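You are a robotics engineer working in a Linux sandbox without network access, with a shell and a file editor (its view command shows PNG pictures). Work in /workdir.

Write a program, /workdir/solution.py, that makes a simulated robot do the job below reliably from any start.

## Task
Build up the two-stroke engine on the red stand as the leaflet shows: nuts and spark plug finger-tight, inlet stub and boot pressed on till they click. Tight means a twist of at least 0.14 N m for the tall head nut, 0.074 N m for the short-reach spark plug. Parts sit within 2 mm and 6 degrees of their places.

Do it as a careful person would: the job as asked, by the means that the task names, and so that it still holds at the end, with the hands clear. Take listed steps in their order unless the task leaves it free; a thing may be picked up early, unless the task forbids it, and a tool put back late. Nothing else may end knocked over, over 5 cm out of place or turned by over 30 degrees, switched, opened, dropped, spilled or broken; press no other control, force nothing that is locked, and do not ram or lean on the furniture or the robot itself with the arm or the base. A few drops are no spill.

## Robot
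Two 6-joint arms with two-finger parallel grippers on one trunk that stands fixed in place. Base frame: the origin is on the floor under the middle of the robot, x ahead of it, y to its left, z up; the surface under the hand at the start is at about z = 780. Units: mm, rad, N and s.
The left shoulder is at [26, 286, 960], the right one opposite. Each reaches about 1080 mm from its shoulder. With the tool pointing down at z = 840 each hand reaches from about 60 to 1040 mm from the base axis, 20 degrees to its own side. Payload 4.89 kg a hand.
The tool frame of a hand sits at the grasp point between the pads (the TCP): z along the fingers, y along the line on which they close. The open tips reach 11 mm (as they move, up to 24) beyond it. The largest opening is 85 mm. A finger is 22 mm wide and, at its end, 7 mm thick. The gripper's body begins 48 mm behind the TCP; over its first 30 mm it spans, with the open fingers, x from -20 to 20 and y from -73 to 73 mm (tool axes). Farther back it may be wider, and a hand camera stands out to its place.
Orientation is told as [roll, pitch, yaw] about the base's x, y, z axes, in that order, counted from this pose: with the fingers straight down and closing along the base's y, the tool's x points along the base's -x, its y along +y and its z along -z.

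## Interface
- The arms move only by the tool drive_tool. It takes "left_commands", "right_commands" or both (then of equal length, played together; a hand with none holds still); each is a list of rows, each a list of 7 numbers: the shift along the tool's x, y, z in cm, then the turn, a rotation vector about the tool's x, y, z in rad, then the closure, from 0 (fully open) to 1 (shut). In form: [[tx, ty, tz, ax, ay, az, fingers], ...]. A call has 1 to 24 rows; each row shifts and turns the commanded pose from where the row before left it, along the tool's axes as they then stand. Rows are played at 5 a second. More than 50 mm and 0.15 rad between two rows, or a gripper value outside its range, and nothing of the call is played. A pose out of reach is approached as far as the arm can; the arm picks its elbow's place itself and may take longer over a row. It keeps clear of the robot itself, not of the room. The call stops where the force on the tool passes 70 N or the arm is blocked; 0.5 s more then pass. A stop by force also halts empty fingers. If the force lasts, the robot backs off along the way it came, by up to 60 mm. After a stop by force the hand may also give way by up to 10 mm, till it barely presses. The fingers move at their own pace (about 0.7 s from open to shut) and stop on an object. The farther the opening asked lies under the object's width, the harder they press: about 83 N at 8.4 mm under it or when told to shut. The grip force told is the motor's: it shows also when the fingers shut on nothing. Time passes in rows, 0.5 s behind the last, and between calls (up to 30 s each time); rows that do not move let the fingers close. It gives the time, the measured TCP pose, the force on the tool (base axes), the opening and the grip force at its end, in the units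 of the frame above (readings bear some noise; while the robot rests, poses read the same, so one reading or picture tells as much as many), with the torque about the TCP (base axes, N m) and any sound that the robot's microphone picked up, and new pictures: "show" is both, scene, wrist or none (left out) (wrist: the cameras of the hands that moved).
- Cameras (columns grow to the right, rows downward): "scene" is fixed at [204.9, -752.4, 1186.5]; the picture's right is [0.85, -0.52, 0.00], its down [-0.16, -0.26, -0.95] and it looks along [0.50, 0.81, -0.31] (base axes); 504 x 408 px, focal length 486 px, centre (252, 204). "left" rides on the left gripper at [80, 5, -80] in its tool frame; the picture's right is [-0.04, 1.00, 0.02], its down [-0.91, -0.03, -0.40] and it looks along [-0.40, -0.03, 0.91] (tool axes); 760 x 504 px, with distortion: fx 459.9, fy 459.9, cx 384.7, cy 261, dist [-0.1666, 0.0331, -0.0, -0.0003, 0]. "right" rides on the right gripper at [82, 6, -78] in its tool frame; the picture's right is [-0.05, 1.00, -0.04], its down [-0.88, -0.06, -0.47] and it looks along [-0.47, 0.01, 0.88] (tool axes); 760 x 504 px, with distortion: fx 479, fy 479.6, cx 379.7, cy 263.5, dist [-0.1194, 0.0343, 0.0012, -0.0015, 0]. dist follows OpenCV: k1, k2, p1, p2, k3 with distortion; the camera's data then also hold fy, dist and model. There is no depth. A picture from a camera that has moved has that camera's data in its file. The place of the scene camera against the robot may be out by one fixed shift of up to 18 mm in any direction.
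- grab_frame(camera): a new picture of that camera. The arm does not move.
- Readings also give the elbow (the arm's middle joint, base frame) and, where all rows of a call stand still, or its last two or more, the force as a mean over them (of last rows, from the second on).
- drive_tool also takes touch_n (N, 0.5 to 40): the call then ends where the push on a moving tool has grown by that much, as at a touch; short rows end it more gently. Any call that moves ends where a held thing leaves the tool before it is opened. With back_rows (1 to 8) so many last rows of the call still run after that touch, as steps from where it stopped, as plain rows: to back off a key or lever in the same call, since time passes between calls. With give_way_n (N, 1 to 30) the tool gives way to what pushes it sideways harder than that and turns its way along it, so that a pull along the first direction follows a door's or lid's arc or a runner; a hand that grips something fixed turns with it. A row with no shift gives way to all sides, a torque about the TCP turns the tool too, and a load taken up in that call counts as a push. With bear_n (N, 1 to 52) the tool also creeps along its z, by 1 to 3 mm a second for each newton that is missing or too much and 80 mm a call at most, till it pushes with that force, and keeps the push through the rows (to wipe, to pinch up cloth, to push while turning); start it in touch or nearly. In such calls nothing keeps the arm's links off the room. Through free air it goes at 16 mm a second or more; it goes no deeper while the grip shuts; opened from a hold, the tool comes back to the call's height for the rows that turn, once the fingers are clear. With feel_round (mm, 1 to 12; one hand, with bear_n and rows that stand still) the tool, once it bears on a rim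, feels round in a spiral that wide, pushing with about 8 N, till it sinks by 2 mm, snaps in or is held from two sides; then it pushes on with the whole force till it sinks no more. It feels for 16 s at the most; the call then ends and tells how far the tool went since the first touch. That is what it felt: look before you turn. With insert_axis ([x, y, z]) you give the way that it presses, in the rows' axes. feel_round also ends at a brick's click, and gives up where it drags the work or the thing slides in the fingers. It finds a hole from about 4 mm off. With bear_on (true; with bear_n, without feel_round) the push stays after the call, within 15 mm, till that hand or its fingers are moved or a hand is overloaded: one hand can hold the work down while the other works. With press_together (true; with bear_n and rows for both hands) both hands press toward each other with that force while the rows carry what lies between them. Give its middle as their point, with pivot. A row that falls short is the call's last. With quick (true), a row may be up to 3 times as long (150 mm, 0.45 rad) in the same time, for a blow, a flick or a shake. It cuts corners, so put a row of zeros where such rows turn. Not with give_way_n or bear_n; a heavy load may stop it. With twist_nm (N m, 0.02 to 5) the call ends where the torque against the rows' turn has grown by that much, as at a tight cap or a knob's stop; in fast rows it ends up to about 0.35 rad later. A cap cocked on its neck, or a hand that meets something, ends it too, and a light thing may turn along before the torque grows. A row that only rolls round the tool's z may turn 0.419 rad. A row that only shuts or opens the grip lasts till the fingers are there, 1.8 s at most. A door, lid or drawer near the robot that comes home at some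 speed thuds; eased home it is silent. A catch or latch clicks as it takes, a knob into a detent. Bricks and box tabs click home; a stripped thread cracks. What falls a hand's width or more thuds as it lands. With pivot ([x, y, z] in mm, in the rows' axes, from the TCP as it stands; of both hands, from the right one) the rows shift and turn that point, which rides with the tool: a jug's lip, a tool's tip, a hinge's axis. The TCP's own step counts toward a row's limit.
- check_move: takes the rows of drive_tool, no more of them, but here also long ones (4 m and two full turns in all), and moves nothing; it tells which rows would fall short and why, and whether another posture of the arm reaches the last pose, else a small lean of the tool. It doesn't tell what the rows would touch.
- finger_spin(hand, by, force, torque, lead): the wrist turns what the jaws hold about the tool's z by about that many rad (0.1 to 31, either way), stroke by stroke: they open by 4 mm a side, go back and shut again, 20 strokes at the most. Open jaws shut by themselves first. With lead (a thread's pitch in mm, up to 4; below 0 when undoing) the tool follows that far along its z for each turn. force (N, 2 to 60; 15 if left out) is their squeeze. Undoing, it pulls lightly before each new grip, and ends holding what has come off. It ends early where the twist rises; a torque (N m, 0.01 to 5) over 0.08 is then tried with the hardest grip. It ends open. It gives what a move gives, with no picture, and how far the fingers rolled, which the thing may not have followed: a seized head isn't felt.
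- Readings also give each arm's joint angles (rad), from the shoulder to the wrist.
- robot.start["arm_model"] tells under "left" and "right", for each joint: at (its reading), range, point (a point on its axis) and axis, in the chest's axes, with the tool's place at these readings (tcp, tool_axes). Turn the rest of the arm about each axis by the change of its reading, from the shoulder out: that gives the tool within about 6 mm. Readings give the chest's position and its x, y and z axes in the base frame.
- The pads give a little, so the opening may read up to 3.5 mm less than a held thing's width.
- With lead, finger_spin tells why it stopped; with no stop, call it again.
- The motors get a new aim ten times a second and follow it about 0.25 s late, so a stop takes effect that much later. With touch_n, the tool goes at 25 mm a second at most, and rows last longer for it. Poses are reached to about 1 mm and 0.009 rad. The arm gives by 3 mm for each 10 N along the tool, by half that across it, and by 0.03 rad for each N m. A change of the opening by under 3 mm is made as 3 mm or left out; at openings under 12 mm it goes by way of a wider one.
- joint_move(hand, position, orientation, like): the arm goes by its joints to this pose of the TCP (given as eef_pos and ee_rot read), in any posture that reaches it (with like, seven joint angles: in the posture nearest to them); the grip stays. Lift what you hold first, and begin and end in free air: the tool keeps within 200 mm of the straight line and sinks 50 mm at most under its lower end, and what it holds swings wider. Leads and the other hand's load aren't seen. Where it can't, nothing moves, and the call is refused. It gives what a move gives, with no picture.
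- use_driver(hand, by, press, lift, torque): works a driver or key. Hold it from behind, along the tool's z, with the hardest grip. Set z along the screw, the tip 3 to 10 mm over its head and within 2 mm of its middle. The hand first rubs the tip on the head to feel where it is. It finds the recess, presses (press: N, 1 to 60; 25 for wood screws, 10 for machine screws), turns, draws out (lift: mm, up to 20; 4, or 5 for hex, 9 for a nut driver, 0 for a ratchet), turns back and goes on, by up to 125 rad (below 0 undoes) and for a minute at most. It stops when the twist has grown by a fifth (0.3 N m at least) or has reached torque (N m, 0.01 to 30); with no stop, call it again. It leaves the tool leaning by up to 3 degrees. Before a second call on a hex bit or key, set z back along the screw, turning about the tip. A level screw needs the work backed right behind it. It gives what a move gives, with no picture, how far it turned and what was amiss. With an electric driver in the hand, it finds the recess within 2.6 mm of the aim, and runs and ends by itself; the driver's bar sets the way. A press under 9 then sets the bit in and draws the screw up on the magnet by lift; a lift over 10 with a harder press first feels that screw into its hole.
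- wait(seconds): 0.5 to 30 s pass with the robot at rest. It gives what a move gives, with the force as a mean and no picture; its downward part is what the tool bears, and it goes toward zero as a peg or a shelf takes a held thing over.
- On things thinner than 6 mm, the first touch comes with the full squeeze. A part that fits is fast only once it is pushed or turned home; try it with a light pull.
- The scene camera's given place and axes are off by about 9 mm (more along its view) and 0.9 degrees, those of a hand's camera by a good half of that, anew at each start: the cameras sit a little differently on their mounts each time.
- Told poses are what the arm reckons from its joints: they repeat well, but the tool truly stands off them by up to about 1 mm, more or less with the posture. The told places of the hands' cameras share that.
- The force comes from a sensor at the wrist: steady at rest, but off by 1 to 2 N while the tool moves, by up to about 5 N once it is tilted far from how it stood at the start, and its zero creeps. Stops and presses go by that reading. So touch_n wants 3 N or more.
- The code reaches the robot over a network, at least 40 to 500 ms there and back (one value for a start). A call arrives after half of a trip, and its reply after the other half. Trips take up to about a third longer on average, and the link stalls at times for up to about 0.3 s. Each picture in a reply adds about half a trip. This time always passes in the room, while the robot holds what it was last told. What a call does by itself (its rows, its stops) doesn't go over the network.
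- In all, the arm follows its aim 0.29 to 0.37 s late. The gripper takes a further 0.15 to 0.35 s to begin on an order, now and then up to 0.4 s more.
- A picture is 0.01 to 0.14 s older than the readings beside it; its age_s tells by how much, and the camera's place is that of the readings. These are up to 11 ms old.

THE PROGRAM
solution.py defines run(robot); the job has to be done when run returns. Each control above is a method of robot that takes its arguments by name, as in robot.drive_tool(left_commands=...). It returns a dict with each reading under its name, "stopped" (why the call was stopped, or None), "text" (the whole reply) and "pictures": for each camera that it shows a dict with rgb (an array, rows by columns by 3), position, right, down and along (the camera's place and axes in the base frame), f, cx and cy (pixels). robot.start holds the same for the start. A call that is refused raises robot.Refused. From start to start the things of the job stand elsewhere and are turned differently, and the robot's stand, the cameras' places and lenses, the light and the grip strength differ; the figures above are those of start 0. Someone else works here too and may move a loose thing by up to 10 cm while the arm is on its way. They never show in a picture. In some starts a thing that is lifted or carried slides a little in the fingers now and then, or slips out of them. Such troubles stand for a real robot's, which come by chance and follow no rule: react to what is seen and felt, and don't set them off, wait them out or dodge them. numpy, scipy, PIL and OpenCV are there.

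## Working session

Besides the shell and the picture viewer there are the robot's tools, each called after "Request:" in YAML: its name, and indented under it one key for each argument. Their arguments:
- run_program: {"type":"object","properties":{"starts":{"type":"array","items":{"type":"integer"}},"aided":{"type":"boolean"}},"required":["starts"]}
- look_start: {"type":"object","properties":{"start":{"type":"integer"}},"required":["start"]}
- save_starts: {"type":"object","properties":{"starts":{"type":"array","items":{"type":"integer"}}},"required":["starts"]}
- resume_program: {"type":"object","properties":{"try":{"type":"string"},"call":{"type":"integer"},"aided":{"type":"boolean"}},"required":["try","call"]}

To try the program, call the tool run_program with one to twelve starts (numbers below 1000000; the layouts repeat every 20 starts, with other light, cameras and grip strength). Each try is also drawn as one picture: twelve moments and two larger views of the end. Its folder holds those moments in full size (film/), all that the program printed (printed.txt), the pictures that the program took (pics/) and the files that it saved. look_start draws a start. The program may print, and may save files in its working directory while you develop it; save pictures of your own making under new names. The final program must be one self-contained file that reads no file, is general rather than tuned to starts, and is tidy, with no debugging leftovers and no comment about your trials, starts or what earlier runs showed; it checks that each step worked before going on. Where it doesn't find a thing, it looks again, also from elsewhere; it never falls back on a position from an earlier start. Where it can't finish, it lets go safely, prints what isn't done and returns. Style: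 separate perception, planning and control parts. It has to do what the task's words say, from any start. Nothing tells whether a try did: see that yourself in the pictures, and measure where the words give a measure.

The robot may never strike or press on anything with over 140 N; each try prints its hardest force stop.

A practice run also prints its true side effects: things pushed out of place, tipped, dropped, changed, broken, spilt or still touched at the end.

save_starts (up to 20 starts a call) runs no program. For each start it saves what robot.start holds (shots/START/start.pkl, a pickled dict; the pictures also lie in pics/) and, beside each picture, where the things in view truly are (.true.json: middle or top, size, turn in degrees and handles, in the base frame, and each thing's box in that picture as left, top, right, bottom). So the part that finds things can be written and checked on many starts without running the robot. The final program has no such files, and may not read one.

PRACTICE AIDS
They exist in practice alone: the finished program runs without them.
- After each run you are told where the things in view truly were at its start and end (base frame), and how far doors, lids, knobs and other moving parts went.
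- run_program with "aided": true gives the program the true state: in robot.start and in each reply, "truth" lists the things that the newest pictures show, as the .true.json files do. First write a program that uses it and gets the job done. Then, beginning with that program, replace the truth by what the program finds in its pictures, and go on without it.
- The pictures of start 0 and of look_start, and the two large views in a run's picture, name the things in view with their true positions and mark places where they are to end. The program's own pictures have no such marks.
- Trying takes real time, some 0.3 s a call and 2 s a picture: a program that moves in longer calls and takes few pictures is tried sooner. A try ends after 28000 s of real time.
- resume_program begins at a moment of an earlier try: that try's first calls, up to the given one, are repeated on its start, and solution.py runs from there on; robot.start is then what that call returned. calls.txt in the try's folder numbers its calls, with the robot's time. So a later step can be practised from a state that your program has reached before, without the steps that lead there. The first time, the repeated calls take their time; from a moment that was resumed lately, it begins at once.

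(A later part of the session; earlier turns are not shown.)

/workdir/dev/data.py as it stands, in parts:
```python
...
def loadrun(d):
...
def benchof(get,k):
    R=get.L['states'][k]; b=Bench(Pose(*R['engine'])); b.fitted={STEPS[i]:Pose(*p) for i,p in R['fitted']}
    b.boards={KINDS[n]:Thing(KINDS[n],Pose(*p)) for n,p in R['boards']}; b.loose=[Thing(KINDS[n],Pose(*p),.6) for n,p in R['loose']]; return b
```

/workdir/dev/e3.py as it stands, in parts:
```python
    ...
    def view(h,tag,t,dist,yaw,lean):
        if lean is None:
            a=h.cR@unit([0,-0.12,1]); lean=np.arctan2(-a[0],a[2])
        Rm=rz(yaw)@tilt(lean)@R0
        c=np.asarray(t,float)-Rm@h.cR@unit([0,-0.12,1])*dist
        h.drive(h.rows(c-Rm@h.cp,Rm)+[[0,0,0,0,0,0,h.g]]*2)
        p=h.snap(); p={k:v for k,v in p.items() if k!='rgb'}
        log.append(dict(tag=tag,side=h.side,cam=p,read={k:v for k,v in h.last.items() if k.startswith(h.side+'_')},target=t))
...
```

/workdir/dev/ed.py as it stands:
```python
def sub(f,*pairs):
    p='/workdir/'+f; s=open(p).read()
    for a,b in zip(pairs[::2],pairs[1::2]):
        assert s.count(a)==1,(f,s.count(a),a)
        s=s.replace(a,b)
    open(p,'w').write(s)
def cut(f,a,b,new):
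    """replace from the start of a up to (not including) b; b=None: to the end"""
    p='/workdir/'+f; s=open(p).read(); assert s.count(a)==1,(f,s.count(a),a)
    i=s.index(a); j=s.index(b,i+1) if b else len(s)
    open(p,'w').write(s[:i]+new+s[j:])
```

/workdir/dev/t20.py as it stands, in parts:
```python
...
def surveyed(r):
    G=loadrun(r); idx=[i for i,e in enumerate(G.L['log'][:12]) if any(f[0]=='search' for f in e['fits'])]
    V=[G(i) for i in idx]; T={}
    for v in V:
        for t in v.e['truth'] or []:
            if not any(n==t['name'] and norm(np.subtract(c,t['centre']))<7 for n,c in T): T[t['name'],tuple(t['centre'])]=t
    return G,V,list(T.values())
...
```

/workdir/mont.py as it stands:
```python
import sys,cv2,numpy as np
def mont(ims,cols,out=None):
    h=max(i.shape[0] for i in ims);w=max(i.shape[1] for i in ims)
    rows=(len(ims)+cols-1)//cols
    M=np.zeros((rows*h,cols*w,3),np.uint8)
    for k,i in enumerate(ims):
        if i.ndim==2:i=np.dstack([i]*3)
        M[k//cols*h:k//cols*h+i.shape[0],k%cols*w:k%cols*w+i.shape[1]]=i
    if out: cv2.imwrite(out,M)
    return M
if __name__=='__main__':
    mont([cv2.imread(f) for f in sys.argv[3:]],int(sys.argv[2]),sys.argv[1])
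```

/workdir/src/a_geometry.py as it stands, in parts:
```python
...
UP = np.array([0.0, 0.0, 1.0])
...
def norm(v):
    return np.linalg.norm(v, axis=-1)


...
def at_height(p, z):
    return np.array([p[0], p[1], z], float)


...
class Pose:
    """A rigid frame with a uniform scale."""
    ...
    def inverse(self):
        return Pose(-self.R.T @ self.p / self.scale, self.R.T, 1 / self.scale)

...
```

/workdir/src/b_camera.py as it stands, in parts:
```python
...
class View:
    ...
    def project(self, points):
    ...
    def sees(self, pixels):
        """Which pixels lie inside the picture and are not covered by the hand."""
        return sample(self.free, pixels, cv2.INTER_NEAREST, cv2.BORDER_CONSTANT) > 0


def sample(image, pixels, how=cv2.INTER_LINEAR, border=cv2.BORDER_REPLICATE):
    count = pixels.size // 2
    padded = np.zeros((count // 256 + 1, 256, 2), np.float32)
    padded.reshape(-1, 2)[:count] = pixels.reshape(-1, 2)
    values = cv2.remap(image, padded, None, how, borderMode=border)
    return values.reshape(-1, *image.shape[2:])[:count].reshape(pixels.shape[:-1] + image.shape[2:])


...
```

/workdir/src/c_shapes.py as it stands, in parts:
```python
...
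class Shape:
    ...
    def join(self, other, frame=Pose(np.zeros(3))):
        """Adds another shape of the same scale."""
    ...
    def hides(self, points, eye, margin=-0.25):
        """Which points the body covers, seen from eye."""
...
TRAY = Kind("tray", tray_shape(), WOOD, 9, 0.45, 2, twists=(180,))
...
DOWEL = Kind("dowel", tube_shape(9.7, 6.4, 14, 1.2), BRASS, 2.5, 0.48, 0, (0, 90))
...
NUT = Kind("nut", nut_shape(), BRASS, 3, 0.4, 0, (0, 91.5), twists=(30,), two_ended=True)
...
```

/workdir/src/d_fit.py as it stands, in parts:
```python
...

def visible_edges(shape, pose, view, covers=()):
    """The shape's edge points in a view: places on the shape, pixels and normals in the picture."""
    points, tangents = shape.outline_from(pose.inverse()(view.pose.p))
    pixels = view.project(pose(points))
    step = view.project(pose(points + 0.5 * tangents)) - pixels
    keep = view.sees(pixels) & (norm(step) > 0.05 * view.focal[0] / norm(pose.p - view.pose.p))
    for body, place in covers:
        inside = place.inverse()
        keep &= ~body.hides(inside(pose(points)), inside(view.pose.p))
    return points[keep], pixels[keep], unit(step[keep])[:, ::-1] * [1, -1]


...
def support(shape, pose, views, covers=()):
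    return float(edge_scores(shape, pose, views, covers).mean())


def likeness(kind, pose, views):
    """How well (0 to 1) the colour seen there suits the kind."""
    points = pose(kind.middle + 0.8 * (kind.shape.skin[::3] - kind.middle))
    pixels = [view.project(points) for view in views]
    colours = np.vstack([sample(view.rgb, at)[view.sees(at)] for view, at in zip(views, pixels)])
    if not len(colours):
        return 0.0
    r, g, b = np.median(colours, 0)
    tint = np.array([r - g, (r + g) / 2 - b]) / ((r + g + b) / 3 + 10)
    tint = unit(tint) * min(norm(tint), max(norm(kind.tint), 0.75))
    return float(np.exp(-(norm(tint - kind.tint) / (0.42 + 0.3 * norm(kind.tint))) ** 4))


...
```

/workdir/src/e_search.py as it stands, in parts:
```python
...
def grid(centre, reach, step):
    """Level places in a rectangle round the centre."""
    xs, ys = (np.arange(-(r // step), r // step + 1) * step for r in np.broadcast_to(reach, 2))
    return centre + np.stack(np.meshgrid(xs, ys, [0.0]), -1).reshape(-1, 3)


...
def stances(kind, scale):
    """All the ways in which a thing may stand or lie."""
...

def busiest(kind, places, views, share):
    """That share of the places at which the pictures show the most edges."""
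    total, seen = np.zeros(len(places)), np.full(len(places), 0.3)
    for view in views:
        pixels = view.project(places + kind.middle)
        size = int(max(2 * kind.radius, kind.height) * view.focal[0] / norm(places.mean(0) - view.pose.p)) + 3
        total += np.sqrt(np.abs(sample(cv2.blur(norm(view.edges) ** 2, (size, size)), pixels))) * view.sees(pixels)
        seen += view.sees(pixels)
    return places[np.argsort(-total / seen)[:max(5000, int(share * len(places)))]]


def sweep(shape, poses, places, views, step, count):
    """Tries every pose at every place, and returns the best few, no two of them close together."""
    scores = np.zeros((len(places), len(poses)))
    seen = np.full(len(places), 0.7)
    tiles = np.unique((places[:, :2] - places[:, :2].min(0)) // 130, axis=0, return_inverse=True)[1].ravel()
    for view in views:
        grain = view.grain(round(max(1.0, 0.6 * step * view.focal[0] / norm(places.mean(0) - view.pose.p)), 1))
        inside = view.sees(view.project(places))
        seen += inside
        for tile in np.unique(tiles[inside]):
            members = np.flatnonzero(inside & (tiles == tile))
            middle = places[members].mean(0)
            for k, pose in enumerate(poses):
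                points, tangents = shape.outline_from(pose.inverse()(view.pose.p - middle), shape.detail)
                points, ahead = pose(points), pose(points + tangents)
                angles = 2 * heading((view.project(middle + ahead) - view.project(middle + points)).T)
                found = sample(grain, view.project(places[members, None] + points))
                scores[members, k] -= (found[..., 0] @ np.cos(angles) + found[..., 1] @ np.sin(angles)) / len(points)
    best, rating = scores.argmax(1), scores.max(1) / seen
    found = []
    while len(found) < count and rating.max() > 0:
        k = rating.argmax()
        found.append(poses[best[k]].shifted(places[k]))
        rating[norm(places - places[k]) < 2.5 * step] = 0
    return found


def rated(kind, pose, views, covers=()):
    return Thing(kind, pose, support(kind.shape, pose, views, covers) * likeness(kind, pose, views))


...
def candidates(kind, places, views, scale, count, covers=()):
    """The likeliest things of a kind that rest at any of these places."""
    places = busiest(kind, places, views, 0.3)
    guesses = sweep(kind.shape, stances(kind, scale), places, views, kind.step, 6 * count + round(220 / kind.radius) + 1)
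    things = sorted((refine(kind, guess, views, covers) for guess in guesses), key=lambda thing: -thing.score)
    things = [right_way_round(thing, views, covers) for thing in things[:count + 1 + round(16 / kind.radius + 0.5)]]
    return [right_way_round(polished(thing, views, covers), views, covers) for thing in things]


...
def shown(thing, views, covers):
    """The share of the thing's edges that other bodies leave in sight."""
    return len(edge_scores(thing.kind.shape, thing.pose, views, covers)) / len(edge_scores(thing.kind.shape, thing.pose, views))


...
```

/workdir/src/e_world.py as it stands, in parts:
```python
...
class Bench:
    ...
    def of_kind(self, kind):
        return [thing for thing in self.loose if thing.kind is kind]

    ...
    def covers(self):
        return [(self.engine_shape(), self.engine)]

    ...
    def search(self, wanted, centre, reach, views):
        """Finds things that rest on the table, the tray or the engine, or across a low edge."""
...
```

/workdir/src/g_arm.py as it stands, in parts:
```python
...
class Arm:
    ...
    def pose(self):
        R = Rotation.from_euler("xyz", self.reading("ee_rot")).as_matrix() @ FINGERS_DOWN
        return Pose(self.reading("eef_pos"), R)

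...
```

```bash
cd /workdir/dev && cat sh.py at.py; grep -v "^      " ../runs/027_start125/printed.txt | sed -n '/STEP 2/,$p' | cut -c1-150 | head -24; python3 - <<'E'
from data import *
for d in ('027_start123','027_start125'):
    get=loadrun(d); print(d,get.n,Pose(*get.L['states'][0]['engine']).p)
    E=Pose(*get.L['states'][0]['engine']); last=None
    for i,e in enumerate(get.L['log']):
        t=[(t['centre'],t['foot_top_z'],E.inverse()(np.array(t['centre'])).round().tolist()) for t in e['truth'] or [] if t['name'][:4]=='holl']
        if i>40 and t and t!=last: print(i,t); last=t
E
```

```text
# sh.py RUN i j k ... [half=130 k=2 cols=5 raw=1 full=1]: crops of logged pictures with the fits drawn -> v/a.png
from data import *
o=dict(half=130,k=2,cols=5,raw=0,full=0,gain=1); ims=[]
for a in sys.argv[1:]:
    if '=' in a: o[a.split('=')[0]]=eval(a.split('=')[1])
for a in sys.argv[1:]:
    if '=' in a: continue
    if 'start' in a: G=loadrun(a); nm=a.split('start')[1]; continue
    v=G(int(a)); it=[(k,p) for t,k,p,s in v.fits if k!='engine']
    c=np.mean([p(KINDS[k].middle) for k,p in it],0) if it else v.pose([0,0,150])
    im=overlay(v,[] if o['raw'] else it,o['k'],None if o['full'] else o['half'],centre=c,gain=o['gain'])
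    ims.append(label(im,'s%s #%s '%(nm,a)+' '.join('%s %.2f'%(t,s) for t,k,p,s in v.fits[:2] if k!='engine')))
while len(ims)%min(o['cols'],len(ims)): ims.append(ims[0]*0)
cv2.imwrite('/workdir/v/a.png',np.vstack([np.hstack(ims[i:i+o['cols']]) for i in range(0,len(ims),o['cols'])]))
# at.py RUN x,y,z i j k ... : raw crops round a point
from data import *
ims=[]
for a in sys.argv[1:]:
    if 'start' in a: G=loadrun(a); nm=a[9:]
    elif ',' in a: c=np.array(eval(a),float)
    else:
        v=G(int(a)); ims.append(label(overlay(v,[(k,p) for t,k,p,s in v.fits if k!='engine'],2,100,centre=c),nm+' #'+a))
while len(ims)%min(6,len(ims)): ims.append(ims[0]*0)
cv2.imwrite('/workdir/v/a.png',np.vstack([np.hstack(ims[i:i+6]) for i in range(0,len(ims),6)]))
STEP 2 dowel t 265 call 102 real 510
    plan seat [ 642. -355.  801.] 0.5/0.0 a0.50 h10.5 p2.5 s4 open 8.0 fall 0.0
    again #33 0.76 [0.26 0.22 0.  ] 0 deg
    hand #34 0.76 [ 0.02  0.22 -0.01] [ 0. -0. -0.] w9.2/82
    hand #35 0.70 [-0.1  -0.06  0.06] [ 0.  0. -0.] w9.2/83
    follow 0.77 [ 0.22 -0.    0.  ] -0.00
    lower aim [ 0.15 -0.02] left 1.3 meets 96.6 fall 0.3
    follow 0.71 [-0.06  0.06  0.  ] -0.08
    seat #37 0.72 [-0.1   0.21  1.22] y-0.5 t0.1
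dowel: on
STEP 3 dowel t 310 call 125 real 573
    plan seat [ 606. -383.  801.] 0.7/0.2 a0.50 h10.5 p2.5 s4 open 8.0 fall 0.0
    again #38 0.72 [-0.26  0.25  0.  ] 0 deg
    hand #39 0.75 [ 0.2   0.02 -0.11] [ 0.  0. -0.] w9.2/83
  FORCED DROP dowel [ 695.  -91. 1014.] engine [ 33.  32. 243.]
  the held thing left the tool
    follow 0.74 [0.23 0.03 0.  ] 0.09
    seat #41 0.15 [ 0.   -0.09  5.18] y0.4 t0.0
  search do37
  search do28
  search do37
  search do22
  search do35
  GIVEN UP the dowel is not found
027_start123 68 [683.42  15.69 771.91]
41 [([763.0, -300.0, 787.0], [781.0, 794.0], [332.0, 97.0, 16.0]), ([575.0, -180.0, 787.0], [781.0, 794.0], [212.0, -108.0, 16.0])]
44 [([575.0, -180.0, 787.0], [781.0, 794.0], [212.0, -108.0, 16.0])]
47 [([763.0, -300.0, 787.0], [781.0, 794.0], [332.0, 97.0, 16.0]), ([575.0, -180.0, 787.0], [781.0, 794.0], [212.0, -108.0, 16.0])]
50 [([763.0, -300.0, 787.0], [781.0, 794.0], [332.0, 97.0, 16.0]), ([575.0, -181.0, 810.0], [803.0, 816.0], [213.0, -108.0, 41.0])]
51 [([763.0, -300.0, 787.0], [781.0, 794.0], [332.0, 97.0, 16.0]), ([658.0, 43.0, 973.0], [966.0, 979.0], [-28.0, -28.0, 214.0])]
52 [([658.0, 43.0, 861.0], [855.0, 868.0], [-28.0, -28.0, 95.0])]
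54 [([763.0, -300.0, 787.0], [781.0, 794.0], [332.0, 97.0, 16.0])]
55 [([763.0, -299.0, 810.0], [804.0, 817.0], [331.0, 97.0, 41.0])]
56 [([658.0, 43.0, 861.0], [855.0, 868.0], [-28.0, -28.0, 95.0])]
57 [([709.0, -62.0, 790.0], [784.0, 797.0], [82.0, 30.0, 19.0]), ([658.0, 43.0, 861.0], [855.0, 868.0], [-28.0, -28.0, 95.0])]
59 [([658.0, 43.0, 861.0], [855.0, 868.0], [-28.0, -28.0, 95.0])]
63 [([709.0, -62.0, 790.0], [784.0, 797.0], [82.0, 30.0, 19.0]), ([658.0, 43.0, 861.0], [855.0, 868.0], [-28.0, -28.0, 95.0])]
64 [([709.0, -62.0, 790.0], [784.0, 797.0], [82.0, 30.0, 19.0])]
65 [([709.0, -62.0, 790.0], [784.0, 797.0], [82.0, 30.0, 19.0]), ([658.0, 43.0, 861.0], [855.0, 868.0], [-28.0, -28.0, 95.0])]
027_start125 63 [672.95 -54.4  786.23]
41 [([653.0, -23.0, 876.0], [869.0, 883.0], [-28.0, -28.0, 96.0]), ([743.0, -98.0, 791.0], [785.0, 797.0], [29.0, 83.0, 5.0])]
```

```bash
cd /workdir/dev && python3 at.py 027_start125 743,-98,791 40 41 42 43 44 45 46 47 48 49 50 51 52 53 027_start123 709,-62,790 57 58 59 60
```

```text
(no output)
```

View /workdir/v/a.png

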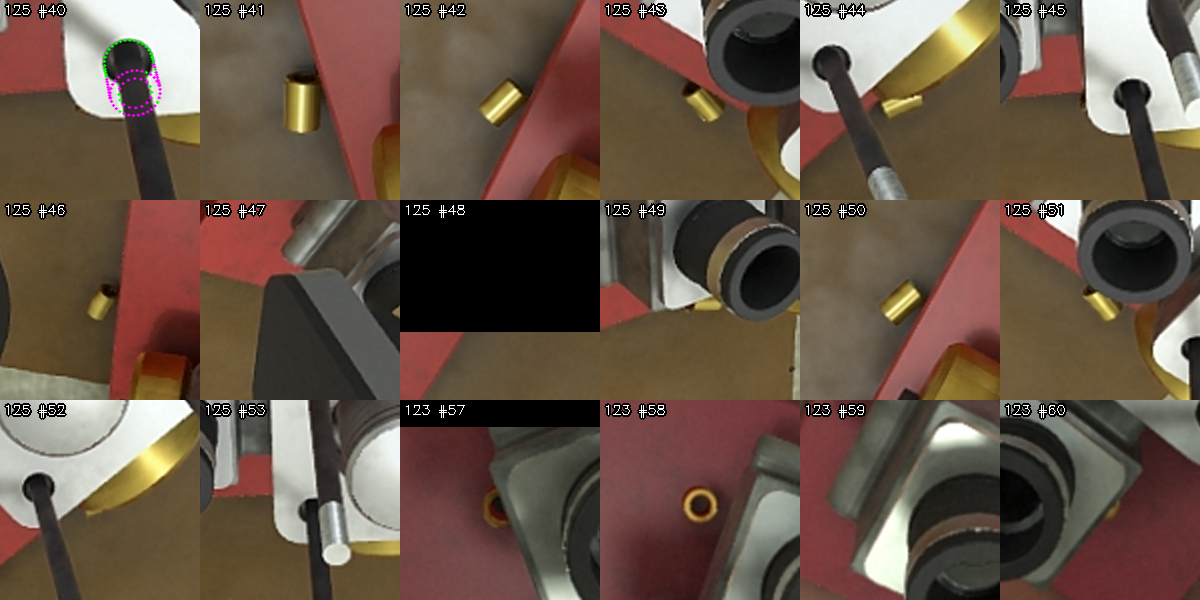

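```bash
cd /workdir/dev && cat why.py; sed -n 60,96p ../src/c_shapes.py; cat > t26.py <<'E'
from data import *
G=loadrun('027_start125'); b=benchof(G,3); V=[G(i) for i in (42,43,44,45)]
c=np.array([743,-98,791.]); covers=b.covers()+[(TRAY.shape,b.boards[TRAY].pose)]
for t in candidates(DOWEL,grid(at_height(c,b.engine.p[2]),8,2.5),V,b.engine.scale,1,covers): print(t.middle,t.score,shown(t,V,covers),likeness(DOWEL,t.pose,V),support(DOWEL.shape,t.pose,V,covers))
t0=time.time()
for t in b.search({DOWEL:1},np.array([695,-91,786.]),200,V): print(t.middle,t.score,time.time()-t0)
E
python3 t26.py
```

```text
# why.py RUN step: what the planner makes of the state before a step
from data import *
G=loadrun(sys.argv[1]); k=int(sys.argv[2]); b=benchof(G,k); st=STEPS[k]
lk=Linkage(G.L['states'][k]['model']['right' if st.kind in SMALL_PARTS else 'left'],np.array([0,0,960.]))
if not any(t.kind is st.kind for t in b.loose): b.loose+=[Thing(st.kind,Pose(*p)) for t,n,p,s in G.L['log'][-1]['fits'] if t=='search']
P=Planner(b,st,lk)
for t in b.loose:
    if t.kind is st.kind:
        print(t.middle,'tray',b.boards[TRAY].pose.inverse()(t.middle),'tilt %.0f'%np.degrees(t.pose.tilt),'R2',t.pose.R[2],'near',[(o.kind.name,round(norm(o.middle-t.middle))) for o in b.loose if 0<norm(o.middle-t.middle)<70])
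        rel=b.relief(t.middle,.5,t); gs=P.grasps(t); rm=[g for g in (with_room(g,t,lk,rel) for g in gs) if g]
        print(' grasps',len(gs),'room',len(rm),[round(g.cost,1) for g in by_cost(rm)[:4]],'placings',sum(bool(P.placing(g)) for g in by_cost(rm)[:30]))
print(P.choose().cost)
    def mark(self, outline, z, facing=1, frame=Pose(np.zeros(3))):
        """Adds an outline that lies in a face, such as the rim of a hole."""
        ring = frame(np.c_[outline, np.full(len(outline), z)])
        for a, b in zip(ring, np.roll(ring, -1, 0)):
            self._edge(a, b, facing * frame.axis, facing * frame.axis, True)
        return self

    def join(self, other, frame=Pose(np.zeros(3))):
        """Adds another shape of the same scale."""
        for normals, offsets in other.planes:
            self.planes.append((normals @ frame.R.T, offsets + normals @ frame.R.T @ frame.p))
        self.corners += [frame(corners) for corners in other.corners]
        edges = other.edges @ frame.R.T
        edges[:, 0] += frame.p
        self.edges, self.sharp = np.concatenate([self.edges, edges]), np.r_[self.sharp, other.sharp]
        self.skin = np.vstack([self.skin, frame(other.skin)])
        return self

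    def near(self, point, radius):
        """The same body, with only the edges round a point."""
        part, keep = copy(self), norm(self.edges[:, 0] - point) < radius
        part.edges, part.sharp = self.edges[keep], self.sharp[keep]
        return part

    @cached_property
    def balls(self):
        """The middle and radius of a ball round each prism."""
        middles = np.array([corners.mean(0) for corners in self.corners])
        return middles, np.array([norm(corners - middle).max() for corners, middle in zip(self.corners, middles)])

    def hides(self, points, eye, margin=-0.25):
        """Which points the body covers, seen from eye."""
        hidden = np.zeros(len(points), bool)
        if not len(points):
            return hidden
        sight, centre, (middles, radii) = unit(eye - points), points.mean(0), self.balls
        off_sight = norm(np.cross(middles - centre, unit(eye - centre)))
[741.54 -97.19 791.06] 0.5605324755077749 0.6171428571428571 0.999765944245912 0.5606637020733534
[733.68 -94.42 790.93] 0.4428712119360832 0.2388888888888889 0.8448501808112837 0.5242008843636721
[736.71 -96.36 795.19] 0.4819960330665014 0.39444444444444443 0.9996063776154751 0.4821858322035575
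[740.23 -95.15 789.22] 0.3270849523551852 0.24022346368715083 0.9989804841159042 0.3274187609827581
[736.76 -94.11 788.23] 0.3850893342798162 0.3875 0.9484345033802832 0.40602628110568767
[741.09 -91.53 790.13] 0.3164273463439853 0.4027777777777778 0.9997911665751862 0.3164934407531489
[ 688.07 -263.71  799.22] 0.37241384961113283 4.130486726760864
```

```bash
cd /workdir && python3 - <<'E'
import sys; sys.path.insert(0,'dev')
from ed import *
sub('src/e_search.py','''def busiest(kind, places, views, share):
''','''def in_sight(places, view, covers):
    """At which of the places the view would show a small thing."""
    inside = view.sees(view.project(places))
    inside[inside] = ~covered(places[inside] + UP * 6, view, covers)
    return inside


def busiest(kind, places, views, share, covers=()):
''','''        pixels = view.project(places + kind.middle)
''','''        pixels, inside = view.project(places + kind.middle), in_sight(places, view, covers)
''','''pixels))) * view.sees(pixels)
        seen += view.sees(pixels)
''','''pixels))) * inside
        seen += inside
''','def sweep(shape, poses, places, views, step, count):','def sweep(shape, poses, places, views, step, count, covers=()):',
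'''        inside = view.sees(view.project(places))
        seen += inside
        for tile''','''        inside = in_sight(places, view, covers)
        seen += inside
        for tile''','''    places = busiest(kind, places, views, 0.3)
    guesses = sweep(kind.shape, stances(kind, scale), places, views, kind.step, 6 * count + round(220 / kind.radius) + 1)
''','''    places, many = busiest(kind, places, views, 0.3, covers), 6 * count + round(220 / kind.radius) + 1
    guesses = sweep(kind.shape, stances(kind, scale), places, views, kind.step, many, covers)
''')
sub('src/d_fit.py','''def visible_edges(''','''def covered(points, view, covers):
    """Which of the points are hidden behind the covers, each a shape with its pose."""
    hidden = np.zeros(len(points), bool)
    for body, place in covers:
        inside = place.inverse()
        hidden |= body.hides(inside(points), inside(view.pose.p))
    return hidden


def visible_edges(''','''    for body, place in covers:
        inside = place.inverse()
        keep &= ~body.hides(inside(pose(points)), inside(view.pose.p))
''','''    keep &= ~covered(pose(points), view, covers)
''')
E
cd dev; python3 t26.py | tail -1; cat t22.py two.sh; ./two.sh t22.py 2>&1 | cut -c1-220
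```

```text
[ 688.07 -263.71  799.22] 0.37241384961113283 4.796863794326782
# full small-part search on recorded surveys, and single-dowel / single-nut / single washer search with the others known
from t20 import *
N={'reed':REED,'holl':DOWEL,'head':WASHER,'rubb':STUB,'tall':NUT}
for r in RUNS[int(sys.argv[1])::2]:
    try: G,V,T=surveyed(r); b=benchof(G,0)
    except Exception as e: continue
    old=b.loose; b.loose=[t for t in b.loose if t.kind not in SMALL_PARTS]; t0=time.time()
    W=Counter(s.kind for s in STEPS if s.kind in SMALL_PARTS)
    F=b.search(W,b.boards[TRAY].pose.p,210,V); o=[]; t1=time.time()
    for k in W:
        o.append(k.name[:2].upper())
        for f in F:
            if f.kind is k:
                d=min([norm(np.array(t['centre'])-f.middle) for t in T if N.get(t['name'][:4]) is k]+[norm(t.middle-f.middle) for t in old if t.kind is k and k in (PLUG,BOOT)]+[999])
                o.append('%.0f'%(f.score*100)+('' if d<7 else '?'))
    b.loose+=F
    F=b.search({k:1 for k in (DOWEL,NUT,WASHER)},b.boards[TRAY].pose.p,210,V)
    print(r[9:],*o,'| false',*['%s%.0f'%(f.kind.name[0],f.score*100) for f in F],'t%.0f'%(t1-t0),flush=True)
#!/bin/bash
export OMP_NUM_THREADS=1 OPENBLAS_NUM_THREADS=1; cd /workdir/dev
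python3 $1 0 > /tmp/a 2>&1 &  python3 $1 1 > /tmp/b 2>&1; wait; cat /tmp/a /tmp/b
Still running in the background as job /tmp/bash_jobs.1000/9d82cc164953 (pid 9293).
```

```bash
cd /workdir/dev; cat >> t26.py <<'E'
kind=DOWEL
for v in V: print(v.sees(v.project(c[None])),in_sight(at_height(c,b.engine.p[2])[None],v,covers))
_b=busiest
def busiest(kind,places,*a):
    r=_b(kind,places,*a); print('busiest',len(places),len(r),np.sort(norm(places-at_height(c,b.engine.p[2])))[:3],np.sort(norm(r-at_height(c,b.engine.p[2])))[:3]); return r
_s=sweep
def sweep(sh,po,pl,V,st,n,*a):
    r=_s(sh,po,pl,V,st,n,*a)
    if n>5: print([round(norm(p(kind.middle)-c)) for p in _s(sh,po,pl,V,st,100,*a)])
    return r
b.search({DOWEL:1},np.array([695,-91,786.]),200,V)
E
python3 t26.py | tail -6; cat /tmp/a /tmp/b | cut -c1-200
```

```text
[738.29 -94.52 784.96] 0.3798969610191715 0.38636363636363635 0.9734116243039194 0.3902737049096095
[ 688.07 -263.71  799.22] 0.37241384961113283 6.63300895690918
[ True] [ True]
[ True] [ True]
[ True] [False]
[ True] [False]
0 RE 76 IN 74 DO 68 57 WA 86 85 84 84 NU 57 56 53 53 SP 58 BO 72 | false n32 d34 w24 t45
3 RE 70 IN 80 DO 79 71 WA 87 87 87 87 NU 57 55 55 53 SP 55 BO 68 | false d50 n32 w37 t40
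5 RE 76 IN 68 DO 74 66 WA 83 83 82 76 NU 55 50 50 47 SP 51 BO 73 | false n34 t38
7 RE 73 IN 75 DO 63 58 WA 87 85 85 85 NU 56 51 49 48 SP 50 BO 79 | false d36 n28 w26 t36
10 RE 55 IN 75 DO 69 64 WA 77 74 74 74 NU 56 54 54 48 SP 52 BO 67 | false w48 n29 d31 t38
17 RE 75 IN 77 DO 75 62 WA 84 84 83 83 NU 59 56 54 54 SP 56 BO 73 | false n28 t35
111 RE 64 IN 82 DO 68 68 WA 87 87 87 87 NU 59 58 56 51 SP 51 BO 73 | false n33 d26 t37
114 RE 73 IN 70 DO 51 51 WA 89 89 87 86 NU 46 43 42 39 SP 50 BO 79 | false d42 n27 t38
116 RE 68 IN 74 DO 71 61 WA 90 89 89 89 NU 46 46 43 31? SP 50 BO 75 | false n39 d34 w29 t41
118 RE 79 IN 78 DO 78 60 WA 86 84 84 84 NU 59 59 57 55 SP 59 BO 72 | false n24 w27 t41
6 RE 79 IN 78 DO 74 65 WA 90 89 88 88 NU 62 62 61 58 SP 62 BO 76 | false d42 n29 w30 t45
8 RE 69 IN 75 DO 77 75 WA 87 87 87 86 NU 51 48 48 41 SP 49 BO 69 | false d47 n33 t40
12 RE 71 IN 74 DO 70 59 WA 90 90 89 89 NU 51 50 47 46 SP 49 BO 75 | false n35 d35 w31 t38
113 RE 71 IN 80 DO 71 68 WA 90 89 88 88 NU 64 59 57 56 SP 57 BO 74 | false d40 n25 t33
115 RE 64 IN 74 DO 49 43 WA 87 87 87 84 NU 41 40 39 39 SP 52 BO 70 | false n35 d40 w24 t36
117 RE 75 IN 81 DO 76 71 WA 85 85 84 82 NU 59 57 54 52 SP 59 BO 74 | false n32 d27 t36
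119 RE 67 IN 74 DO 63 52 WA 88 88 87 86 NU 57 50 49 45 SP 54 BO 80 | false d30 w26 t37
107 RE 81 IN 78 DO 71 70 WA 87 86 85 85 NU 60 58 54 53 SP 51 BO 80 | false d45 n32 w37 t36
```

```bash
cd /workdir/dev; sed -i 's/^b.search({DOWEL:1},np.array/import data; data.busiest=busiest; data.sweep=sweep\nb.search({DOWEL:1},np.array/' t26.py; python3 t26.py | tail -2; cat t20.py | head -20
```

```text
busiest 37771 11331 [0.71 2.06 2.06] [0.71 2.06 2.06]
[236, 269, 92, 102, 116, 139, 133, 127, 135, 129, 97, 84, 110, 161, 138, 170, 167, 265, 109, 115, 21, 103, 154, 59, 104, 151, 51, 28, 118, 96, 103, 76, 144, 102, 143, 111, 144, 79, 144, 134, 35, 136, 175, 174, 41, 128, 163, 108, 274, 123, 99, 161, 93, 110, 110, 240, 198, 131, 101, 132, 169, 132, 158, 126, 164, 122, 232, 195, 238, 112, 110, 104, 149, 2, 127, 98, 105, 207, 84, 155, 133, 103, 138, 243, 196, 52, 68, 145, 184, 130, 93, 174, 121, 122, 118, 186, 142, 132, 120, 105]
# search for dowels and nuts on recorded surveys: true scores (at the true place) and the best false ones
from data import *
RUNS=['021_start%d'%s for s in (0,1,3,4,5,6,7,8,10)]+['023_start12','023_start17','026_start9']+['026_start%d'%s for s in (111,113,114,115,116,117,118,119,101,107)]
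def surveyed(r):
    G=loadrun(r); idx=[i for i,e in enumerate(G.L['log'][:12]) if any(f[0]=='search' for f in e['fits'])]
    V=[G(i) for i in idx]; T={}
    for v in V:
        for t in v.e['truth'] or []:
            if not any(n==t['name'] and norm(np.subtract(c,t['centre']))<7 for n,c in T): T[t['name'],tuple(t['centre'])]=t
    return G,V,list(T.values())
if __name__=='__main__':
  for r in RUNS[int(sys.argv[1])::2]:
    try: G,V,T=surveyed(r); b=benchof(G,0)
    except Exception as e: continue
    b.loose=[t for t in b.loose if t.kind not in (DOWEL,NUT)]; t0=time.time()
    F=b.search({DOWEL:4,NUT:6},b.boards[TRAY].pose.p,210,V); o=[]
    for k,n in ((DOWEL,'holl'),(NUT,'tall')):
        C=[np.array(t['centre']) for t in T if t['name'][:4]==n]; Fk=[f for f in F if f.kind is k]
        o+=['|']+['%.0f'%(100*max([f.score for f in Fk if norm(f.middle-c)<6]+[0])) for c in C]+['(%.0f)'%(f.score*100) for f in Fk if all(norm(f.middle-c)>=6 for c in C)]
    print(r[9:],*o,'t%.0f'%(time.time()-t0),flush=True)
```

```bash
cd /workdir && python3 - <<'E'
import sys; sys.path.insert(0,'dev')
from ed import *
sub('src/d_fit.py','def likeness(kind, pose, views):','def likeness(kind, pose, views, covers=()):','''    colours = np.vstack([sample(view.rgb, at)[view.sees(at)] for view, at in zip(views, pixels)])
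''','''    colours = np.vstack([sample(view.rgb, at)[view.sees(at) & ~covered(points, view, covers)]
                         for view, at in zip(views, pixels)])
''')
sub('src/e_search.py','likeness(kind, pose, views))','likeness(kind, pose, views, covers))')
E
cd dev; cat /tmp/a /tmp/b | tail -14 | grep -E "^(101|107|9|1) "; cat > t27.py <<'E'
from t20 import *
import data
G=loadrun('027_start125'); b=benchof(G,3); V=[G(i) for i in (42,43,44,45)]
C=[np.array([743,-98,791.])]; kind=DOWEL
_s=sweep
def sweep(sh,po,pl,V,st,n,*a):
    r=_s(sh,po,pl,V,st,n,*a)
    if n>5 and sh is kind.shape:
        Gs=_s(sh,po,pl,V,st,120,*a); L=[likeness(kind,p,V,*a) for p in Gs]
        print(n,' '.join(('[%.0f]' if min(norm(p(kind.middle)-c) for c in C)<6 else '%.0f')%(l*10) for p,l in zip(Gs,L)))
    return r
data.sweep=sweep
b.search({DOWEL:1},np.array([695,-91,786.]),200,V)
G,V,T=surveyed('026_start116'); b=benchof(G,0); kind=NUT; C=[t.middle for t in b.of_kind(NUT)]; print(C); b.loose=[t for t in b.loose if t.kind is not NUT]
print([(t.middle,t.score) for t in b.search({NUT:4},b.boards[TRAY].pose.p,210,V)])
E
python3 t27.py
```

```text
101 RE 76 IN 75 DO 73 69 WA 90 89 88 85 NU 56 54 50 45 SP 50 BO 79 | false n35 d38 w30 t45
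107 RE 81 IN 78 DO 71 70 WA 87 86 85 85 NU 60 58 54 53 SP 51 BO 80 | false d45 n32 w37 t36
51 5 4 3 3 2 4 7 3 2 3 6 4 10 6 3 7 7 8 3 4 7 10 3 6 3 9 6 7 10 10 7 8 10 3 3 10 8 6 6 10 6 6 10 7 7 5 9 3 9 10 3 10 10 3 7 10 7 2 10 2 10 6 6 8 7 3 10 7 10 3 6 10 10 [10] 6 3 7 9 6 7 5 3 6 8 10 6 6 3 10 10 6 6 7 3 10 7 10 3 6 6 7 6 7 6 10 5 6 3 10 6 10 10 3 6 10 6 10 7 5 10
[array([ 787.4, -322.3,  799.9])]
57 4 10 3 10 [10] 4 7 4 10 10 4 10 3 10 5 10 10 10 10 4 10 6 4 5 10 10 9 5 3 6 3 5 4 8 5 9 10 10 10 10 7 10 3 7 10 10 4 9 6 9 5 9 4 10 3 10 5 10 7 10 10 8 5 3 7 5 9 7 3 10 4 6 10 5 7 5 10 8 10 5 4 10 7 6 4 3 8 9 6 10 3 10 4 10 9 10 10 9 4 10 10 8 10 10 6 10 10 9 10 10 5 3 8 10 8 7 10 8 8 10
[(array([ 705.15, -132.66,  799.9 ]), 0.46010459411469357), (array([ 681.9 , -323.39,  799.9 ]), 0.455497184104032), (array([ 787.39, -322.29,  799.9 ]), 0.4264338157806006), (array([ 559.15, -336.75,  799.9 ]), 0.39453726996013355)]
```

```bash
cd /workdir && python3 - <<'E'
import sys; sys.path.insert(0,'dev')
from ed import *
sub('src/e_search.py','round(220 / kind.radius) + 1','round(500 / kind.radius)')
E
for s in 9 29 49 1009; do echo == $s; sed -n '8,40p' runs/027_start$s/printed.txt | cut -c1-170 | grep -v "^ *$"; done; ls runs/027_start49 runs/027_start49/film; tail -12 runs/027_start49/calls.txt | cut -c1-200
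```

```text
== 9
    TRUE [('holl', [538.0, -67.0, 794.0], [787.0, 801.0]), ('holl', [442.0, -107.0, 794.0], [787.0, 801.0])]
[ 452.31 -131.65  778.43] -1.5631747925743082 [5.73 9.3  7.  ] 7.256069913268453e-06
      98 to5 d[ -1.2  -0.2 -28.8] F[-0.1 -0.3  1.2] Tz0.02 w21.6/0  
the fingers missed the dowel
  search bo68 sp61 in79 wa86 wa85 wa84 re76 wa83 do71 nu57 nu55 nu54 nu53 do42
    TRUE [('holl', [549.0, -66.0, 792.0], [786.0, 798.0]), ('holl', [452.0, -105.0, 794.0], [787.0, 801.0])]
[ 462.06 -129.02  778.43] -1.596916314168611 [10.04  9.03  4.85] 1.5707952075503002
      161 to5 d[ -0.1  -0.3 -30.6] F[-0.6 -0.1  0.6] Tz0.03 w22.4/0  
the fingers missed the dowel
  search bo67 sp60 in78 wa85 wa84 wa84 re76 wa83 do71 nu58 nu55 nu54 nu53 do37
    TRUE [('holl', [553.0, -65.0, 792.0], [786.0, 798.0]), ('holl', [464.0, -102.0, 794.0], [787.0, 801.0])]
[ 472.85 -126.38  778.43] -1.6344161478267403 None None
END real 483 step None
== 29
    TRUE [('holl', [538.0, -67.0, 794.0], [787.0, 801.0]), ('holl', [442.0, -107.0, 794.0], [787.0, 801.0])]
[ 452.04 -132.26  778.29] -1.5650513893196465 [5.63 9.55 7.  ] 9.848799591557057e-06
      90 to5 d[ -1.1  -0.2 -29.3] F[ 0.3 -0.2 -0.1] Tz0.02 w21.6/0  
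      94  d[22.6  0.2 20.4] F[ 0.   0.3 -0.4] Tz-0.01 w0.0/43 the held thing left the tool; the commanded pose is now the measured o 
the fingers missed the dowel
  search bo69 in80 sp60 nu63 wa85 wa84 wa84 wa83 nu60 nu60 nu58 do65 re46 do42
    TRUE [('holl', [560.0, -67.0, 792.0], [786.0, 798.0]), ('holl', [469.0, -110.0, 794.0], [787.0, 801.0])]
[ 450.49 -134.14  778.29] -1.5623366426241745 None None
END real 348 step None
== 49
    TRUE [('holl', [538.0, -67.0, 794.0], [787.0, 801.0]), ('holl', [442.0, -107.0, 794.0], [787.0, 801.0])]
[ 453.13 -132.05  778.51] -1.562812122639884 [5.42 9.14 7.  ] 4.633734050599367e-06
      97 to5 d[  0.2   0.3 -28.9] F[-0.2  0.4  0.5] Tz-0.01 w22.4/0  
the fingers missed the dowel
  search bo69 wa84 wa84 wa83 wa83 in72 nu46 do55 nu44 do51 sp33 nu31 nu29 re26
    TRUE [('holl', [582.0, -60.0, 792.0], [785.0, 799.0]), ('holl', [485.0, -113.0, 794.0], [787.0, 801.0])]
[ 457.92 -136.53  778.51] -1.530680123985772 None None
END real 383 step None
== 1009
    TRUE [('holl', [538.0, -67.0, 794.0], [787.0, 801.0]), ('holl', [442.0, -107.0, 794.0], [787.0, 801.0])]
[ 452.32 -132.89  777.96] -1.5621392655119608 [5.5  9.69 7.  ] 1.2919994218350405e-05
      90 to5 d[ -1.1   0.5 -28.9] F[ 0.3 -0.5 -0.4] Tz0.00 w21.6/0  
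    hand #11 0.62 [0.03 0.08 7.79] [-4.7  1.8  0. ] w9.6/71
      103 to4 d[ -0.3   0.3 -15.5] F[-0.1 -0.7  0.9] Tz0.02 w9.6/71 STOP 
  search wa91 bo69 do77 wa88 do74 in76 wa83 wa81 nu57 nu52 sp41 nu33 re40 nu20
    TRUE [('holl', [452.0, -299.0, 785.0], [778.0, 792.0]), ('holl', [483.0, -114.0, 794.0], [787.0, 801.0])]
[ 450.11 -136.21  777.96] -1.5541827105746282 None None
END real 355 step None
runs/027_start49:
calls.txt
film
film.png
log.pkl
pics
printed.txt
solution.py

runs/027_start49/film:
00_0s.png
01_7s.png
02_18s.png
03_23s.png
04_31s.png
05_41s.png
06_50s.png
07_91s.png
08_97s.png
09_104s.png
10_120s.png
11_121s.png
29 100.3 s drive_tool
30 100.7 s grab_frame
31 102.4 s drive_tool
32 104.0 s drive_tool
33 106.7 s drive_tool
34 107.0 s grab_frame
35 111.0 s drive_tool
36 111.4 s grab_frame
37 115.2 s drive_tool
38 115.5 s grab_frame
39 119.9 s drive_tool
40 120.3 s grab_frame
```

```bash
cd /workdir/dev && python3 - <<'E'
from data import *
ims=[]
for s in (9,29,49,1009):
    G=loadrun('027_start%d'%s)
    for i,e in enumerate(G.L['log']):
        if 9<=i<=15: print(s,i,e['t'],e['tool'][0].round(),e['width'],[t['centre'] for t in e['truth'] or [] if t['name'][:4]=='holl'],[(t['name'][:6],t['centre'],t.get('yaw')) for t in e['truth'] or [] if 'tray' in t['name'] or 'board' in t['name']])
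    ims.append(G(11).rgb[:,:,::-1])
cv2.imwrite('../v/a.png',np.vstack([np.hstack(ims[:2]),np.hstack(ims[2:])]))
E
```

```text
9 9 50.1 [577. -39. 974.] 85.3 [[538.0, -67.0, 794.0], [442.0, -107.0, 794.0]] []
9 10 54.7 [ 431. -109. 1027.] 85.3 [[538.0, -67.0, 794.0], [442.0, -107.0, 794.0]] []
9 11 101.8 [566. -60. 832.] 0.0 [[549.0, -66.0, 792.0], [452.0, -105.0, 794.0]] []
9 12 108.3 [ 466. -159. 1027.] 85.3 [[549.0, -66.0, 792.0], [452.0, -105.0, 794.0]] []
9 13 112.7 [ 368. -192. 1006.] 85.3 [[549.0, -66.0, 792.0], [452.0, -105.0, 794.0]] []
9 14 116.8 [577. -39. 972.] 85.3 [[549.0, -66.0, 792.0], [452.0, -105.0, 794.0]] []
9 15 121.4 [ 430. -109. 1027.] 85.3 [[549.0, -66.0, 792.0], [452.0, -105.0, 794.0]] []
29 9 45.7 [ 432. -138. 1032.] 85.3 [[538.0, -67.0, 794.0], [442.0, -107.0, 794.0]] []
29 10 48.6 [ 391. -146. 1026.] 85.3 [[538.0, -67.0, 794.0], [442.0, -107.0, 794.0]] []
29 11 94.1 [564. -61. 832.] 0.0 [[560.0, -67.0, 792.0], [469.0, -110.0, 794.0]] []
29 12 99.4 [ 473. -132. 1032.] 85.3 [[560.0, -67.0, 792.0], [469.0, -110.0, 794.0]] []
29 13 103.3 [ 395. -197. 1018.] 85.3 [[560.0, -67.0, 792.0], [469.0, -110.0, 794.0]] []
29 14 107.5 [ 432. -139. 1032.] 85.3 [[560.0, -67.0, 792.0], [469.0, -110.0, 794.0]] []
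29 15 110.3 [ 391. -146. 1025.] 85.3 [[560.0, -67.0, 792.0], [469.0, -110.0, 794.0]] []
49 9 49.7 [585. -33. 975.] 85.1 [[538.0, -67.0, 794.0], [442.0, -107.0, 794.0]] []
49 10 54.9 [ 444. -120.  996.] 85.1 [[538.0, -67.0, 794.0], [442.0, -107.0, 794.0]] []
49 11 100.3 [562. -61. 832.] 0.0 [[582.0, -60.0, 792.0], [485.0, -113.0, 794.0]] []
49 12 106.7 [ 458. -146.  997.] 85.1 [[582.0, -60.0, 792.0], [485.0, -113.0, 794.0]] []
49 13 111.0 [ 389. -176.  982.] 85.1 [[582.0, -60.0, 792.0], [485.0, -113.0, 794.0]] []
49 14 115.2 [569. -44. 940.] 85.1 [[582.0, -60.0, 792.0], [485.0, -113.0, 794.0]] []
49 15 119.9 [ 445. -120.  997.] 85.1 [[582.0, -60.0, 792.0], [485.0, -113.0, 794.0]] []
1009 9 45.6 [ 442. -156. 1062.] 85.3 [[538.0, -67.0, 794.0], [442.0, -107.0, 794.0]] []
1009 10 48.4 [ 402. -152. 1059.] 85.3 [[538.0, -67.0, 794.0], [442.0, -107.0, 794.0]] []
1009 11 94.5 [572. -62. 854.] 9.6 [[572.0, -67.0, 825.0], [483.0, -114.0, 794.0]] [('engine', [501.0, -135.0, 796.0], -89.0)]
1009 12 108.5 [ 467. -116. 1063.] 85.3 [[452.0, -299.0, 785.0], [483.0, -114.0, 794.0]] []
1009 13 112.3 [ 404. -196. 1052.] 85.3 [[452.0, -299.0, 785.0], [483.0, -114.0, 794.0]] []
1009 14 116.5 [ 443. -154. 1063.] 85.3 [[452.0, -299.0, 785.0], [483.0, -114.0, 794.0]] []
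1009 15 119.3 [ 402. -152. 1059.] 85.3 [[452.0, -299.0, 785.0], [483.0, -114.0, 794.0]] []
```

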